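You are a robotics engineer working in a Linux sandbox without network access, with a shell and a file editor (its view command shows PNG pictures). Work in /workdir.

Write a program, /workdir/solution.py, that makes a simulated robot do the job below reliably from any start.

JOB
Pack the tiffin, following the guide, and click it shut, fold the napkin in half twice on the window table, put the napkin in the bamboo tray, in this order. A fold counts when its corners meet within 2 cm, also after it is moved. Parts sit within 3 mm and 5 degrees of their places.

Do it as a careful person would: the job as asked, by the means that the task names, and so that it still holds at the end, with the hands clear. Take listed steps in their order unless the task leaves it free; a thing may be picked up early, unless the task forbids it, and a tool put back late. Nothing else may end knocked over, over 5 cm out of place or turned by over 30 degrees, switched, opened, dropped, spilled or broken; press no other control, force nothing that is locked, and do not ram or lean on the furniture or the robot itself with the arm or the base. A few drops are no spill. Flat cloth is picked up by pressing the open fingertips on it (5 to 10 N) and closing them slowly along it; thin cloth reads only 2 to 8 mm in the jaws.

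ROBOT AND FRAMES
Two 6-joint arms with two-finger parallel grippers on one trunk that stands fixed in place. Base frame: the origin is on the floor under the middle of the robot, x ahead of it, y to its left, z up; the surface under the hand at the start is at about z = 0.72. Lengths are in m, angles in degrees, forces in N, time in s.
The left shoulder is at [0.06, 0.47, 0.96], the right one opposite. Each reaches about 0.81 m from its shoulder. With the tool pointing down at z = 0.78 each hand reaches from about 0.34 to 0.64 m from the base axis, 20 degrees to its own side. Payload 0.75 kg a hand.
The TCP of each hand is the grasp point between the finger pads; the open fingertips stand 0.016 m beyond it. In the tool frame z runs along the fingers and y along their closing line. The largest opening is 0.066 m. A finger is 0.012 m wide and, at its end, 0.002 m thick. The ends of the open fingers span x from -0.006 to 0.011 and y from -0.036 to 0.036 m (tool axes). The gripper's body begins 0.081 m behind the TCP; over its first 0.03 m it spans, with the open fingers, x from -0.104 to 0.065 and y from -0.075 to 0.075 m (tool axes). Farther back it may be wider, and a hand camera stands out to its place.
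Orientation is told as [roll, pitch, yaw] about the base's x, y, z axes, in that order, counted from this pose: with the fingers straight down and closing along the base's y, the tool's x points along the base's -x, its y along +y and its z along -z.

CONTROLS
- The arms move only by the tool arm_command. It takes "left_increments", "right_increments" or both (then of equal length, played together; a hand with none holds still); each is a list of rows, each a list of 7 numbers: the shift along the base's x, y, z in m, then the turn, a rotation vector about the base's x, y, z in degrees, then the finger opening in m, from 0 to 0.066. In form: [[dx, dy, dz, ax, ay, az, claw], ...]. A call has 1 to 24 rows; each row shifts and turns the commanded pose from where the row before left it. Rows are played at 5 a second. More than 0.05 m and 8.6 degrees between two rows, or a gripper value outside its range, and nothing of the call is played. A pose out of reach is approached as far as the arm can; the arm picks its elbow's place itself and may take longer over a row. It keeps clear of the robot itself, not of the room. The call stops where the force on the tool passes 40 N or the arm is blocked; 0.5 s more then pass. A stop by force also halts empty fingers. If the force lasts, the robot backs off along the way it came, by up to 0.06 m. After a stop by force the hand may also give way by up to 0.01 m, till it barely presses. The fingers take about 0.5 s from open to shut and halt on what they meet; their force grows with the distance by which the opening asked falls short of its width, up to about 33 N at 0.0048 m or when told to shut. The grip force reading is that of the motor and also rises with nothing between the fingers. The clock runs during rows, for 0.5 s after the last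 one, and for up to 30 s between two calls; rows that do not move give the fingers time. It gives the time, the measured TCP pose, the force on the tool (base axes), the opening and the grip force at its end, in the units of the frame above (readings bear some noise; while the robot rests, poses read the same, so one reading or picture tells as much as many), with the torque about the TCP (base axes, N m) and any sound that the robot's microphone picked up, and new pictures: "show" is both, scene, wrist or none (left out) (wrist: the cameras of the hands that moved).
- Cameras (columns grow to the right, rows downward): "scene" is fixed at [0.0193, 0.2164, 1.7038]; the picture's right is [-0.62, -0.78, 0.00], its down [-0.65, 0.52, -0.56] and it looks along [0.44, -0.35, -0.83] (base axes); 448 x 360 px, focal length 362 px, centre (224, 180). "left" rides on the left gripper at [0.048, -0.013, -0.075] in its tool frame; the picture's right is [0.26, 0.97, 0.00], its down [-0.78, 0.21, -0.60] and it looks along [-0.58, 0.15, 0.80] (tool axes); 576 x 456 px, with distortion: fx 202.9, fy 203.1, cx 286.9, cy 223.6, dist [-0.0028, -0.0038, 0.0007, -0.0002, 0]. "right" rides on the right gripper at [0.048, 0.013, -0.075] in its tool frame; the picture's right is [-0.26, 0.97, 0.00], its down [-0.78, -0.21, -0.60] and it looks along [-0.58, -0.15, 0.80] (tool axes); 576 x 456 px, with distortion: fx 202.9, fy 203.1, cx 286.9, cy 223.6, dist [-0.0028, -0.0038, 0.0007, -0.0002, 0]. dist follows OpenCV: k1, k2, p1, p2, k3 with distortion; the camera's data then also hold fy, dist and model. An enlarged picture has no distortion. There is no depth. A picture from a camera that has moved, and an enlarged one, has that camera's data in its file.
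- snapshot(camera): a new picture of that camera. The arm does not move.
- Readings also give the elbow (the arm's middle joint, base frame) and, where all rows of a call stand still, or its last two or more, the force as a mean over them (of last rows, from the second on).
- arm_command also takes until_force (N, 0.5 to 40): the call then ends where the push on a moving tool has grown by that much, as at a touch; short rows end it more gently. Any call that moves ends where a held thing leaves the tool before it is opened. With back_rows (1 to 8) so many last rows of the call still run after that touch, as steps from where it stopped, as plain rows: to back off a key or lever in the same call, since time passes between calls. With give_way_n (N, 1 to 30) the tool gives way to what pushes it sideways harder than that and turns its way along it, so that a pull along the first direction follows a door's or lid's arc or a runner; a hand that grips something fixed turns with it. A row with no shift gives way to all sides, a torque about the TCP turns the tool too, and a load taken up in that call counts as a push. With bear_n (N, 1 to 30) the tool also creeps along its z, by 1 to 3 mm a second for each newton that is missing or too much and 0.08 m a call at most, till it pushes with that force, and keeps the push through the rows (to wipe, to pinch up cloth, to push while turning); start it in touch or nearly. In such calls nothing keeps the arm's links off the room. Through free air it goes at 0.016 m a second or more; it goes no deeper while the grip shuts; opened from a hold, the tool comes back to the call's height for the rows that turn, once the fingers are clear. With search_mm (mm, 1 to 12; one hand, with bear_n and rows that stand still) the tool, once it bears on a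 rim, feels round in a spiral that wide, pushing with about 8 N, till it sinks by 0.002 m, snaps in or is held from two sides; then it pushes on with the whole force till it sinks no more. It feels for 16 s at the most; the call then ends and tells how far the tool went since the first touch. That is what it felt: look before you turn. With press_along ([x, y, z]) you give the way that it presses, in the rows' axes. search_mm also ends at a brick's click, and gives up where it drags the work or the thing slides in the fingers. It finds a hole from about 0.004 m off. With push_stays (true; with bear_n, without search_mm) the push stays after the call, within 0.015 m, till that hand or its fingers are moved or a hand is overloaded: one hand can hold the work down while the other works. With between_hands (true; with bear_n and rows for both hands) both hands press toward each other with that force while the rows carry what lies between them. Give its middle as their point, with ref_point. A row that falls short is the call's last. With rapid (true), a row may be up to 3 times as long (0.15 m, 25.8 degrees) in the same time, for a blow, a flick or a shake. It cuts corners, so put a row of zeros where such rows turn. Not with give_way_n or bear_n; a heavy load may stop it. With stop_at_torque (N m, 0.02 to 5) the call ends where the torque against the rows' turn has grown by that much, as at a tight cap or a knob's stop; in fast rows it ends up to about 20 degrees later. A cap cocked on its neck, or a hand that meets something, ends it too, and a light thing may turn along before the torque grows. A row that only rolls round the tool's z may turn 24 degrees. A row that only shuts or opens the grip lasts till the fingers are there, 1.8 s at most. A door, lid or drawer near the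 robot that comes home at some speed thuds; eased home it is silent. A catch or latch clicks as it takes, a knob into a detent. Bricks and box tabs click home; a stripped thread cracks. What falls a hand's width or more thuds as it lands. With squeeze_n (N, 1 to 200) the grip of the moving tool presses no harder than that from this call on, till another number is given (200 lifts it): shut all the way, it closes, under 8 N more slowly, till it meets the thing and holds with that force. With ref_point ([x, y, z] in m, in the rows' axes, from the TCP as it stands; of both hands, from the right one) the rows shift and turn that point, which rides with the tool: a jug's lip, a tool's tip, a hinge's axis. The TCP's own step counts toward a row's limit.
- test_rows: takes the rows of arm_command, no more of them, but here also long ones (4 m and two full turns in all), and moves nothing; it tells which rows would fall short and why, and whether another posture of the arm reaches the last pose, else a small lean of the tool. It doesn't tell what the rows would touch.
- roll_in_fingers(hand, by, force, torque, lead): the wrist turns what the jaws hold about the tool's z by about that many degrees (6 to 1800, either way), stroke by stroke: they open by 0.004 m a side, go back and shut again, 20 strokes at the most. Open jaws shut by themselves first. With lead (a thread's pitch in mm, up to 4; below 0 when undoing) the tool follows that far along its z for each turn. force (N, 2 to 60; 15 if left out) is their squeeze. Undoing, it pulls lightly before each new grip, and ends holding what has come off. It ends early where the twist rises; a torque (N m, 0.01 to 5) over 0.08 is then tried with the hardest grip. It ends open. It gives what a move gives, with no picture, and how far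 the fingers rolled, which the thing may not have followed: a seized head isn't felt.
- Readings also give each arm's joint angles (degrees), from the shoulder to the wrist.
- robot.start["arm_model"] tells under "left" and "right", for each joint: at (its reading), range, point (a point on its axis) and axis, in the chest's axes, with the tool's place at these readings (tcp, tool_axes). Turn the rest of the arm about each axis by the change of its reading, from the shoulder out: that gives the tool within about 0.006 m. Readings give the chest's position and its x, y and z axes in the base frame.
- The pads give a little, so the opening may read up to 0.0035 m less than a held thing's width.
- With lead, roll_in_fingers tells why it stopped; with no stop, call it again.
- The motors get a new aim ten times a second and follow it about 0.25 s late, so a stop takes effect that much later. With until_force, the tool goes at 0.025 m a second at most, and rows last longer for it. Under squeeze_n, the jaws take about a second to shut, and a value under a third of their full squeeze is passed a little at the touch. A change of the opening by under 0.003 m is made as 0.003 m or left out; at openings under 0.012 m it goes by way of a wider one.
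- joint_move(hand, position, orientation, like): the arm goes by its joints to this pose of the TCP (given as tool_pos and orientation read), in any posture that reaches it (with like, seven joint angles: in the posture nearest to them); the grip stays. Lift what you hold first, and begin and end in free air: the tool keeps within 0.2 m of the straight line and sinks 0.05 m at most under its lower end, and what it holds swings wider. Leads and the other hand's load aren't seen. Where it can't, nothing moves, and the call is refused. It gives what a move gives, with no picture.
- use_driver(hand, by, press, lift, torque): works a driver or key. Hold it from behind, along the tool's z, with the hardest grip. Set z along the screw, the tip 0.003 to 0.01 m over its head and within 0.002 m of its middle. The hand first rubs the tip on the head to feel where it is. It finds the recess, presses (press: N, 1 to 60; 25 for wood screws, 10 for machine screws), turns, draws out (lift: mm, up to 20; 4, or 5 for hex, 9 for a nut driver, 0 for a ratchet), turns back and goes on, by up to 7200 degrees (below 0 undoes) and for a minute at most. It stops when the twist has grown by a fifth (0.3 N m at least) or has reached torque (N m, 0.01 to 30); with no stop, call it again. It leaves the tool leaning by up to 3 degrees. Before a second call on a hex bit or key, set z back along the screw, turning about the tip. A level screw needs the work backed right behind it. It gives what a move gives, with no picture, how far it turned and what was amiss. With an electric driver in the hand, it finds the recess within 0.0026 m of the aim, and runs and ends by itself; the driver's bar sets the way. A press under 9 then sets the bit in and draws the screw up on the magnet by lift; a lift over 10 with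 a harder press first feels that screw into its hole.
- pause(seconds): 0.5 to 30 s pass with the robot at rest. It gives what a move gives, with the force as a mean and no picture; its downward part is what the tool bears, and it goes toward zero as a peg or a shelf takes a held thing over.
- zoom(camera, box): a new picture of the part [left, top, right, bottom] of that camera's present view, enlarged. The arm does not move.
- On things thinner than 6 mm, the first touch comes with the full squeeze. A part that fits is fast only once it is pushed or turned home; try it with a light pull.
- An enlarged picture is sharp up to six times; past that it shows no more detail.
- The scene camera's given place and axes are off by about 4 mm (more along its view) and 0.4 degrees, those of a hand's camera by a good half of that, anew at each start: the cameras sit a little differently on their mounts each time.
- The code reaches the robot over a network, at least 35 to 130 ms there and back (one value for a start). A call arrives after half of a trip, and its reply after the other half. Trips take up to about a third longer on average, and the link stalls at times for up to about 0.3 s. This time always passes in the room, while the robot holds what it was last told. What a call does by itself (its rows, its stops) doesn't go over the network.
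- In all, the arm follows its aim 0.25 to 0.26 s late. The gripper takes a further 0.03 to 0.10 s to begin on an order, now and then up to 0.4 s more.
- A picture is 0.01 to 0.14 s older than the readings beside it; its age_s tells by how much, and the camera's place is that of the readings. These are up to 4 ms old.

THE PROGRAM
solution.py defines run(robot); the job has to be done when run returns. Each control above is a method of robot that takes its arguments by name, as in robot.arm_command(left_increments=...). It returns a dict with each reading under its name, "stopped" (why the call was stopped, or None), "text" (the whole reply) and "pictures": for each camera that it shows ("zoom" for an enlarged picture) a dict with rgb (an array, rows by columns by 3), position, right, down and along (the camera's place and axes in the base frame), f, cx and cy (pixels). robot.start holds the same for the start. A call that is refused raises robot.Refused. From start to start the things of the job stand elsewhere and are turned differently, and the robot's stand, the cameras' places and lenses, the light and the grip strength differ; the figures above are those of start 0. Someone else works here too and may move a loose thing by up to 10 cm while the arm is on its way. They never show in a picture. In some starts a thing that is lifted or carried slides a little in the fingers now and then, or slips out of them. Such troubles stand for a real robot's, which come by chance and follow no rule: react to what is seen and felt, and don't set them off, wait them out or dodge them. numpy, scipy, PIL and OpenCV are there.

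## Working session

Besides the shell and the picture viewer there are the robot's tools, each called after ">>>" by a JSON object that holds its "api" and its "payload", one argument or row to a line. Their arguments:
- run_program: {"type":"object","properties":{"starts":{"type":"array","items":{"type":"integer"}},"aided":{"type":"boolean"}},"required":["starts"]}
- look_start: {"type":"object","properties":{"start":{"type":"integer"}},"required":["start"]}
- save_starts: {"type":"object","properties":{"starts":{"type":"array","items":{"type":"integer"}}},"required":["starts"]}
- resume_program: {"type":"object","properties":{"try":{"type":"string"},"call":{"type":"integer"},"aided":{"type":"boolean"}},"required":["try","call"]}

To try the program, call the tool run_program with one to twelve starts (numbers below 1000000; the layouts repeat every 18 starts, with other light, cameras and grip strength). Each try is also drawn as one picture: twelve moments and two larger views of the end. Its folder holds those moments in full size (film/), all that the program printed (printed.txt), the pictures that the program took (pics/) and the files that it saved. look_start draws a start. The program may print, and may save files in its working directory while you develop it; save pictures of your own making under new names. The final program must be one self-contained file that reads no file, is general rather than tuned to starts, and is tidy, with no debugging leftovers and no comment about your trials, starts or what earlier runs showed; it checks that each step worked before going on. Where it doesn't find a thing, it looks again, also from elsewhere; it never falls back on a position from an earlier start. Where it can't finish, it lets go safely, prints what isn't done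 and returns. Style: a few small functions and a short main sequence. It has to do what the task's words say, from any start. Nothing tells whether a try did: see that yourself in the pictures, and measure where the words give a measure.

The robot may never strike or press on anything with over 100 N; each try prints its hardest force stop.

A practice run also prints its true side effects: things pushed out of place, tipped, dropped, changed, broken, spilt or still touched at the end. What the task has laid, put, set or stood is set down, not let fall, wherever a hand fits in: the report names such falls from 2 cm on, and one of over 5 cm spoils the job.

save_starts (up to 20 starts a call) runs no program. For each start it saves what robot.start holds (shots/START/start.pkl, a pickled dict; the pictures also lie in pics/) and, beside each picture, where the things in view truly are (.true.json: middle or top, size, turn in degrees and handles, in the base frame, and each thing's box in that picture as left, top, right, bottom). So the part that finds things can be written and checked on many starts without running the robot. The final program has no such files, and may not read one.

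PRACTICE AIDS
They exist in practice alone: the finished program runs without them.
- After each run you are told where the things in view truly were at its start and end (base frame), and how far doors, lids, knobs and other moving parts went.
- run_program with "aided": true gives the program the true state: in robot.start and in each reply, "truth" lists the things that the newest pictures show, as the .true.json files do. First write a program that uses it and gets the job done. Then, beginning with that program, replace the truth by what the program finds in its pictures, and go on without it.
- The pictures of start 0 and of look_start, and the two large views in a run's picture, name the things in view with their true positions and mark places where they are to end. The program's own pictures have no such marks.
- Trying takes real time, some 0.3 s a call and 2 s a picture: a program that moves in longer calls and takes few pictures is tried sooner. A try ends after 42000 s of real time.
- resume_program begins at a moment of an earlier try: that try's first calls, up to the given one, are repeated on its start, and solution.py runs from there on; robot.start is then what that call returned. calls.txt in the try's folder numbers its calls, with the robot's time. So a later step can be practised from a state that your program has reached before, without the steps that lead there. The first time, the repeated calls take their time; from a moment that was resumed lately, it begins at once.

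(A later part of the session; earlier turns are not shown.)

View /workdir/a.png

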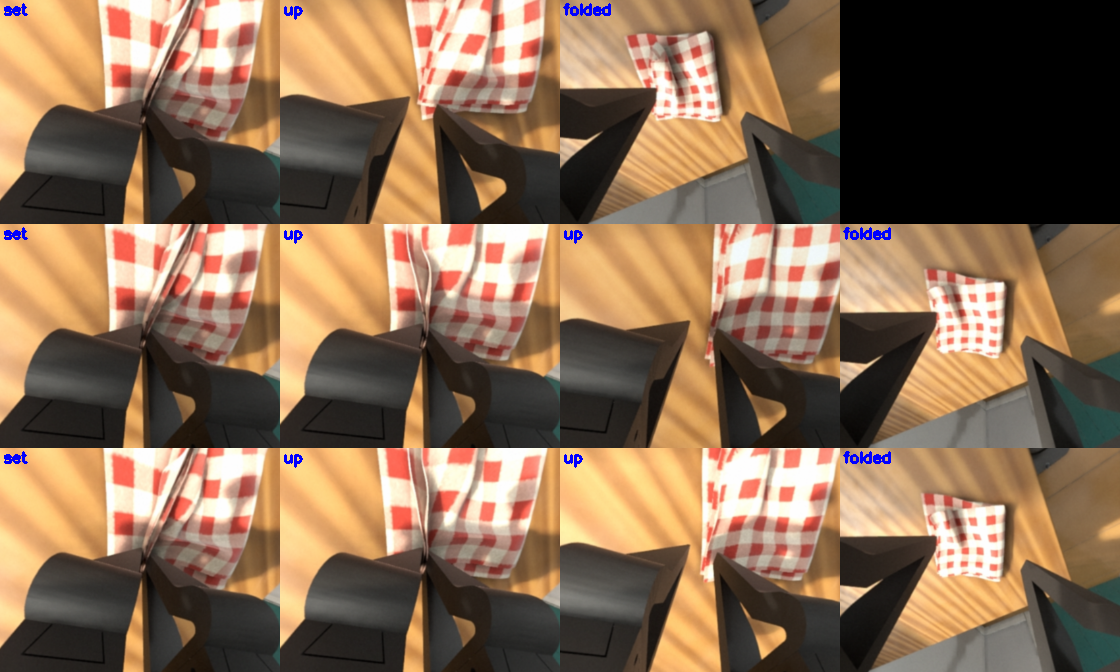

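```bash
cd /workdir && python3 - <<'E'
import glob,re
f=glob.glob('src/70_napkin*')[0]; s=open(f).read()
a=s.index('def slip_out('); b=s.index('def second_fold(')
s=s[:a]+'''def slip_out(arm, way, length=0.038):
    """Open a little and withdraw so far forward, so that the standing hem falls that way."""
    for arm.opening, share, rise in ((0.008, 0.18, 0.006), (0.02, 0.42, 0.01), (0.02, 0.4, 0.012)):
        sweep({arm: [(arm.pos + share * length * heading(way) + rise * UP, arm.rot)]}, 0.005)
    arm.move(arm.pos + 0.03 * UP, step=0.01)


'''+s[b:]
s=s.replace("""    slip_out((left, right), way)
    DEBUG("up", left, way)
    right.move(*right.reaching(right.tip + 0.06 * UP + 0.08 * heading(way - 0.5), right.rot))
    left.move(*left.reaching(left.tip + 0.05 * UP, hand_pose(way + np.pi / 2)))
""","""    slip_out(right, way, 0.022)
    slip_out(left, way)
    DEBUG("up", left, way)
    right.move(*right.reaching(right.tip + 0.03 * UP + 0.08 * heading(way - 0.5), right.rot))
""")
s=s.replace("""    slip_out([arm], way)
    arm.move(arm.pos + 0.1 * UP)
""","""    slip_out(arm, way)
    arm.move(arm.pos + 0.07 * UP)
""")
s=s.replace("sweep({arm: [(arm.pos + share * length * heading(way) + rise * UP, arm.rot)]}, 0.005)","sweep({arm: [arm.reaching(arm.tip + share * length * heading(way) + rise * UP, arm.rot, way)]}, 0.005)")
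s=s.replace("(INSET, 0.038, 0.31, 0.26), (INSET, 0.007, 0.36, 0.18))","(0.013, 0.038, 0.31, 0.24), (0.017, 0.007, 0.36, 0.14))").replace("(0, 0.07, 0.25, 0.26)","(0, 0.07, 0.25, 0.24)")
s=s.replace("beside(far, way, -0.011 - height, inward)              #","beside(far, way, -0.01 - height, inward)               #")
open(f,'w').write(s)
E
cat > an58.py <<'E'
import pickle,sys,cv2,numpy as np
rows=[]
for r in sys.argv[1:]:
    L=pickle.load(open('runs/%s/state.pkl'%r,'rb'))['log']; T=[e['tag'] for e in L]; k=T.index('before')
    for e in L[k-4:k]:
        c=[o for o in e['truth'] if o['name']=='napkin']; print(r,e['tag'],(np.array(c[0]['own_corners'])*1e3).round().astype(int).tolist() if c else '')
    rows.append(np.hstack([cv2.resize(e['pic']['rgb'][20:360,75:500],(350,280)) for e in L[k-3:k]]))
cv2.imwrite('a.png',np.vstack(rows[:1])[...,::-1])
E
python3 an58.py 163_start49 163_start61 163_start64
```

```text
163_start49  [[483, 147, 724], [479, 149, 721], [488, 141, 721], [489, 147, 723]]
163_start49  [[397, 319, 721], [394, 315, 717], [405, 320, 718], [400, 324, 719]]
163_start49  [[405, 327, 707], [402, 320, 701], [413, 324, 700], [408, 329, 700]]
163_start49 face [[406, 331, 731], [397, 309, 722], [414, 332, 728], [410, 336, 731]]
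163_start61  [[485, 156, 722], [478, 148, 721], [482, 146, 722], [485, 153, 722]]
163_start61  [[485, 156, 722], [478, 148, 721], [482, 146, 722], [485, 153, 722]]
163_start61  [[393, 327, 715], [398, 317, 716], [401, 320, 717], [396, 325, 716]]
163_start61 face [[394, 326, 733], [398, 317, 724], [403, 319, 726], [398, 323, 731]]
163_start64  [[484, 159, 723], [478, 151, 721], [481, 147, 722], [481, 154, 723]]
163_start64  [[484, 159, 723], [478, 151, 721], [481, 147, 722], [481, 154, 723]]
163_start64  [[391, 327, 718], [398, 314, 718], [403, 314, 719], [397, 318, 721]]
163_start64 face [[392, 325, 731], [397, 313, 723], [404, 313, 724], [398, 317, 726]]
```

View /workdir/a.png

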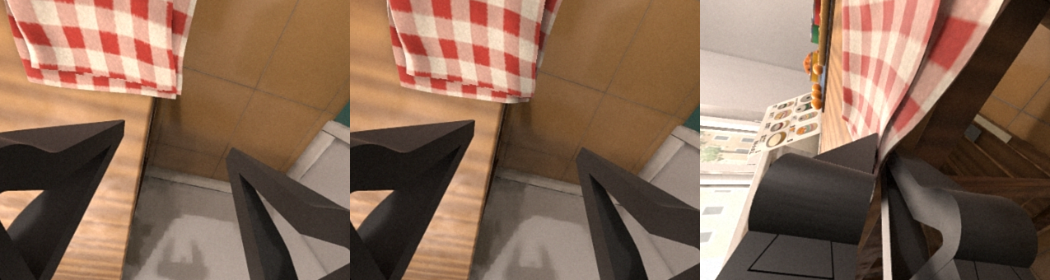

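```bash
cd /workdir && python3 - <<'E'
import re,glob,numpy as np
one=[[],[]]
for f in sorted(sum([glob.glob('runs/%s_start*/printed.txt'%r) for r in (152,153,157,160,162,163)],[])):
    t=open(f).read()
    for m in re.finditer(r'((?:slid \S+ )+)face (\S+) (\S+)',t):
        k=int(m[3][0]=='M'); s=[eval(x) for x in re.findall(r'slid (\S+)',m[1])]; one[k].append(s[0][1])
        if len(s)>1 or (k and float(m[2])>3.4): print(f[5:8]+f[14:].split('/')[0].rjust(3),k,s,m[2],m[3])
for o in one: print(sorted(o))
E
```

```text
152 11 1 [[-9, 16], [3, -1]] 2.9 M25
152  3 1 [[7, -5], [-2, 0]] 3.3 M15
152  7 1 [[0, 4]] 3.7 M42
153  1 1 [[2, -2]] 4.4 M16
157 32 1 [[4, -2]] 3.8 M20
157 36 1 [[12, -8], [3, 2]] 2.9 M20
157 39 1 [[3, -7], [-1, -2]] 4.8 M33
160 42 0 [[-10, -3], [2, 1]] 2.0 [18,22]
160 43 1 [[-3, -4], [6, 1]] 2.9 M12
160 45 1 [[-6, -1]] 3.8 M25
160 51 1 [[3, 1]] 4.3 M12
160 52 1 [[9, -7], [-1, 4]] 2.9 M12
162 53 1 [[-9, 2]] 3.8 M12
162 62 1 [[3, 0]] 4.2 M27
163 49 1 [[-5, -4], [3, 1]] 3.8 M31
163 50 1 [[7, 2]] 3.6 M20
163 63 1 [[-2, 3]] 3.5 M10
163 65 1 [[2, 2]] 3.5 M18
[-3, -2, 0, 0, 0, 0, 0, 1, 1, 2, 2, 2, 2, 2, 2, 2, 2, 3, 3, 3, 3, 3, 3, 3, 3, 3, 3, 3, 4, 4, 4, 4, 4, 4, 4, 4, 4, 4, 5, 5, 5, 5, 5, 5, 6, 7, 7, 8]
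[-8, -7, -7, -5, -4, -4, -3, -3, -2, -2, -2, -2, -1, -1, -1, -1, 0, 0, 0, 1, 1, 1, 1, 1, 2, 2, 2, 2, 2, 2, 3, 3, 3, 3, 3, 3, 4, 4, 5, 6, 6, 6, 6, 16]
```

```bash
cd /workdir && python3 - <<'E'
import glob,re
f=glob.glob('src/70_napkin*')[0]; s=open(f).read()
s=s.replace("def pose(ahead, height, lean=1.3):","def pose(ahead, height, lean=1.52):")
s=s.replace("pose(0.015 * share, 0.005, 1.3 - share) for","pose(0.015 * share, 0.005, 1.5 - 1.2 * share) for")
open(f,'w').write(s)
E
cat > t73.py <<'E'
def run(robot):
    d=resumed(robot,open('/workdir/from.txt').read().strip()); L,R=d.L,d.R; d.stage=3
    try:
        view=d.look(L); way=D(-87); corner,_=find_corner(view,at(L.tip,TABLE_Z),way,-1); nap(d)
        pinch_faces(L,beside(corner,way,STUB+.003,.027),way); nap(d); hand_over(L,R)
    except Trouble as e: print('TROUBLE',e)
    finally: d.save()
E
cat t_common.py t_h.py t55.py > t.py; ./build.sh t.py;  for y in .3 .353; do Y=$y DRY=1 python3 dry.py 10 | grep "face\|TROU\|mish" | cut -c1-70; done
cat t_common.py t_h.py t73.py > t.py; ./build.sh t.py; echo '[{}]' > var.txt; echo 163_start49 > from.txt; python3 callof.py before 2 163_start49
```

```text
face l [399,303,722] q[ -8  65 107  84  88 -83] l87 r [309,-330,951] q
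mishap l [379,223,791] q[33 39 85  9 78 57] l23 r [311,198,811] q[ 74 
face l [385,302,721] q[ -9  65 110  84  88 -86] l87 r [306,-335,935] q
TROUBLE the napkin does not lie folded in the tray
face l [399,356,722] q[-17  66 105  76  89 -81] l87 r [309,-330,951] q
mishap l [379,223,791] q[33 39 85  9 78 57] l23 r [311,197,811] q[ 74 
face l [385,356,722] q[-18  65 108  75  89 -84] l87 r [306,-335,935] q
TROUBLE the napkin does not lie folded in the tray
163_start49 278
```

```bash
cd /workdir && sed -i 's/lean=1.52/lean=1.45/; s/1.5 - 1.2 \* share/1.45 - 1.15 * share/' src/70_napkin* && cat t_common.py t_h.py t73.py > t.py; ./build.sh t.py; cat > an53.py <<'E'
from off import *
d=load('f2/160_start40.pkl',40); L,R=d.L,d.R
for far,w in (((.438,.17),-64),((.45,.165),-58),((.47,.175),-50),((.48,.185),-45),((.491,.196),-36),((.505,.205),-36)):
  o=[]
  for inward,h,lean,lag in DESCENT:
    p,r=hem_poses(L,R,beside(at(far,0),D(w),-.01-h,inward)+h*UP,D(w),lean,lag)[R]; q=R.posture(p,r)
    o+=['| %.3f'%gap(p+r@TIP,R.shoulder),'+%d'%(1e3*((p+r@TIP)[2]-.722-h)),None if q is None else np.degrees(q[[1,2,4]]).round(),'l%d'%np.degrees(np.arccos(-r[2,2]))]
  print(far,w,*o)
E
python3 an53.py
```

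```text
(0.438, 0.17) -64 | 0.745 +0 None l34 | 0.714 +0 [65. 46. 31.] l41 | 0.685 +0 [63. 56. 26.] l37
(0.45, 0.165) -58 | 0.732 +0 [63. 47. 25.] l48 | 0.703 +0 [65. 45. 35.] l36 | 0.677 +0 [61. 60. 22.] l37
(0.47, 0.175) -50 | 0.732 +0 [63. 45. 25.] l46 | 0.706 +0 [65. 43. 35.] l36 | 0.686 +0 [63. 55. 25.] l37
(0.48, 0.185) -45 | 0.735 +0 [64. 44. 26.] l46 | 0.711 +0 [65. 45. 32.] l39 | 0.695 +0 [66. 49. 30.] l37
(0.491, 0.196) -36 | 0.731 +0 [64. 44. 27.] l46 | 0.713 +0 [66. 45. 32.] l41 | 0.702 +0 [67. 52. 26.] l45
(0.505, 0.205) -36 | 0.745 +0 [64. 51. 12.] l57 | 0.727 +16 [67. 41. 32.] l44 | 0.717 +32 [67. 44. 32.] l45
```

>>> {"api": "resume_program", "payload": {
  "try": "163_start49",
  "call": 278,
  "aided": true
}}

```text
start 49: the program ran to its end; ended at 452 s after 29 calls; force stops 0; side effects: tf napkin is still touched; picture: runs/170_start49/film.png
truly, at the start (base frame, m): yellow rice tin middle [0.53, -0.465, 0.752], turned -90.0 degrees; roti roll middle [0.294, -0.465, 0.739], turned 0.0 degrees; roti roll middle [0.354, -0.465, 0.739], turned 0.0 degrees; roti roll middle [0.398, -0.461, 0.739], turned -180.0 degrees; laddoo sweet middle [0.577, -0.2, 0.747], turned -72.0 degrees; laddoo sweet middle [0.501, -0.33, 0.747], turned -90.0 degrees; laddoo sweet middle [0.569, -0.255, 0.747], turned -90.0 degrees; laddoo sweet middle [0.566, -0.317, 0.747], turned 123.0 degrees; red tiffin tin middle [0.335, -0.602, 0.752], turned -90.0 degrees; green tiffin tin middle [0.42, -0.728, 0.755], turned -90.0 degrees; tiffin lid middle [0.52, -0.615, 0.744], turned -90.0 degrees; napkin middle [0.478, 0.127, 0.72], its own corners [[0.337, 0.256, 0.721], [0.347, -0.004, 0.721], [0.609, 0.002, 0.721], [0.6, 0.262, 0.722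]], 100% lying open; tray top [0.367, -0.292, 0.733], turned -90.0 degrees; blue board middle [0.435, -0.49, 0.724], turned -90.0 degrees; bamboo tray middle [0.367, -0.292, 0.739], turned -90.0 degrees
truly, at the end (base frame, m): yellow rice tin middle [0.53, -0.465, 0.752], turned -90.0 degrees; roti roll middle [0.294, -0.465, 0.739], turned 0.0 degrees; roti roll middle [0.354, -0.465, 0.739], turned 0.0 degrees; roti roll middle [0.398, -0.461, 0.739], turned -180.0 degrees; laddoo sweet middle [0.577, -0.2, 0.747], turned -72.0 degrees; laddoo sweet middle [0.501, -0.33, 0.747], turned -90.0 degrees; laddoo sweet middle [0.569, -0.255, 0.747], turned -90.0 degrees; laddoo sweet middle [0.566, -0.317, 0.747], turned 123.0 degrees; red tiffin tin middle [0.335, -0.602, 0.752], turned -90.0 degrees; green tiffin tin middle [0.42, -0.728, 0.755], turned -90.0 degrees; tiffin lid middle [0.52, -0.615, 0.744], turned -90.0 degrees; napkin middle [0.405, -0.001, 0.888], its own corners [[0.401, 0.006, 0.973], [0.421, -0.001, 0.965], [0.422, -0.004, 0.974], [0.417, 0.005, 0.976]], 10% lying open; tray top [0.367, -0.292, 0.733], turned -90.0 degrees; bamboo tray middle [0.367, -0.292, 0.739], turned -90.0 degrees
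   nap  [[405, 327, 707], [402, 320, 701], [413, 324, 700], [408, 329, 700]] 0.743 0.28
face 2.7 M13    nap  [[405, 331, 729], [402, 326, 723], [413, 332, 724], [409, 336, 728]] 0.743 0.29
before M11 passed 2.7 M10
```

```bash
cd /workdir && python3 - <<'E'
import glob,re
f=glob.glob('src/70_napkin*')[0]; s=open(f).read()
a=s.index('def stretching('); b=s.index('def hem_poses(')
s=s[:a]+'''def stretching(arm, tip, rot):
    """This pose, or the nearest one that an outstretched arm reaches: leant as far as the table allows, or else higher."""
    for point in tip + np.arange(0, 0.06, 0.004)[:, None] * UP:
        for lean in np.arange(0, 0.14 + 3 * (point[2] - TABLE_Z), 0.04):
            pose = tip_pose(point, leaning(lean, bearing(tip - arm.shoulder)) @ rot)
            q = arm.posture(*pose, margin=0.06)
            if q is not None and q[2] > 0.7 - lean:
                return pose
    return tip_pose(tip, rot)


'''+s[b:]
open(f,'w').write(s)
E
cat t_common.py t_h.py t55.py > t.py; ./build.sh t.py; python3 an53.py;  DRY=1 python3 dry.py 10 | grep "far\|set\|up \|fold\|TROU\|mish" | cut -c1-170
```

```text
(0.438, 0.17) -64 | 0.745 +4 [67. 42. 26.] l52 | 0.714 +0 [66. 44. 33.] l40 | 0.685 +0 [63. 56. 26.] l37
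(0.45, 0.165) -58 | 0.732 +0 [66. 38. 34.] l43 | 0.703 +0 [65. 45. 35.] l36 | 0.677 +0 [61. 60. 22.] l37
(0.47, 0.175) -50 | 0.732 +0 [65. 41. 30.] l43 | 0.706 +0 [65. 43. 35.] l36 | 0.686 +0 [63. 55. 25.] l37
(0.48, 0.185) -45 | 0.735 +0 [66. 39. 31.] l43 | 0.711 +0 [66. 44. 33.] l38 | 0.695 +0 [66. 49. 30.] l37
(0.491, 0.196) -36 | 0.731 +0 [65. 40. 32.] l43 | 0.713 +0 [66. 43. 34.] l40 | 0.702 +0 [66. 52. 25.] l46
(0.505, 0.205) -36 | 0.745 +0 [66. 42. 23.] l50 | 0.727 +0 [66. 48. 22.] l49 | 0.717 +24 [66. 48. 27.] l48
far l [379,223,791] q[33 39 85  9 78 57] l23 r [311,198,811] q[ 74  64  36 -22  46  63] l38 
far l [404,242,790] q[29 41 81  8 80 54] l23 r [328,228,798] q[ 73  66  44 -44  23  88] l54 
far l [406,208,758] q[33 50 71  7 83 59] l25 r [330,193,762] q[ 71  65  47 -25  29  69] l43 
set l [416,178,727] q[36 61 57  7 90 63] l27 r [341,156,731] q[ 68  63  55 -18  26  62] l37 
up l [434,143,786] q[37 60 46 10 97 64] l24 r [349,139,796] q[ 67  52  63 -15  28  58] l38 
folded l [434,143,786] q[37 60 46 10 97 64] l24 r [344,60,827] q[ 63  36  89 -16  18  57] l38 
TROUBLE the napkin does not lie folded in the tray
```

```bash
cd /workdir && cat t_common.py t_h.py t_tif.py t70.py > t.py; ./build.sh t.py; cat t70.py; rm -f runs/16[0-2]_start*/pics/* 
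```

```text
def run(robot):
    d=Dev(robot); L,R=d.L,d.R; tif_hooks(d); inner=DEBUG
    def quiet(tag,*a):
        if tag=='confirm' and (a[1].support<.22 or gap(a[0].pos,a[1].pos)>.008) or tag=='press': inner(tag,*a)
        if tag=='gripped': print(a[0].thing.kind[:2],end=' ')
        if tag=='over' and not a[0].thing.small: inner(tag,*a)
    globals().update(DEBUG=quiet,RETRIES=1)
    try:
        park(L); bench,views=take_stock(R); d.board=bench.board
        pack_tiffin(bench); calibrate_both(L,bench,views); d.board=bench.board; near=bench.board[0]-TABLE_EDGE
        print('\nTIFFIN t=%.0f'%L.reply['t'],report(d)); d.log=[]; hooks(d)
        fetch_napkin(L,R,fold_napkin(L,R,near),near); stow_napkin(bench)
    except Trouble as e: print('TROUBLE',e)
    finally: d.save()
    for A in (L,R): retire(A)
```

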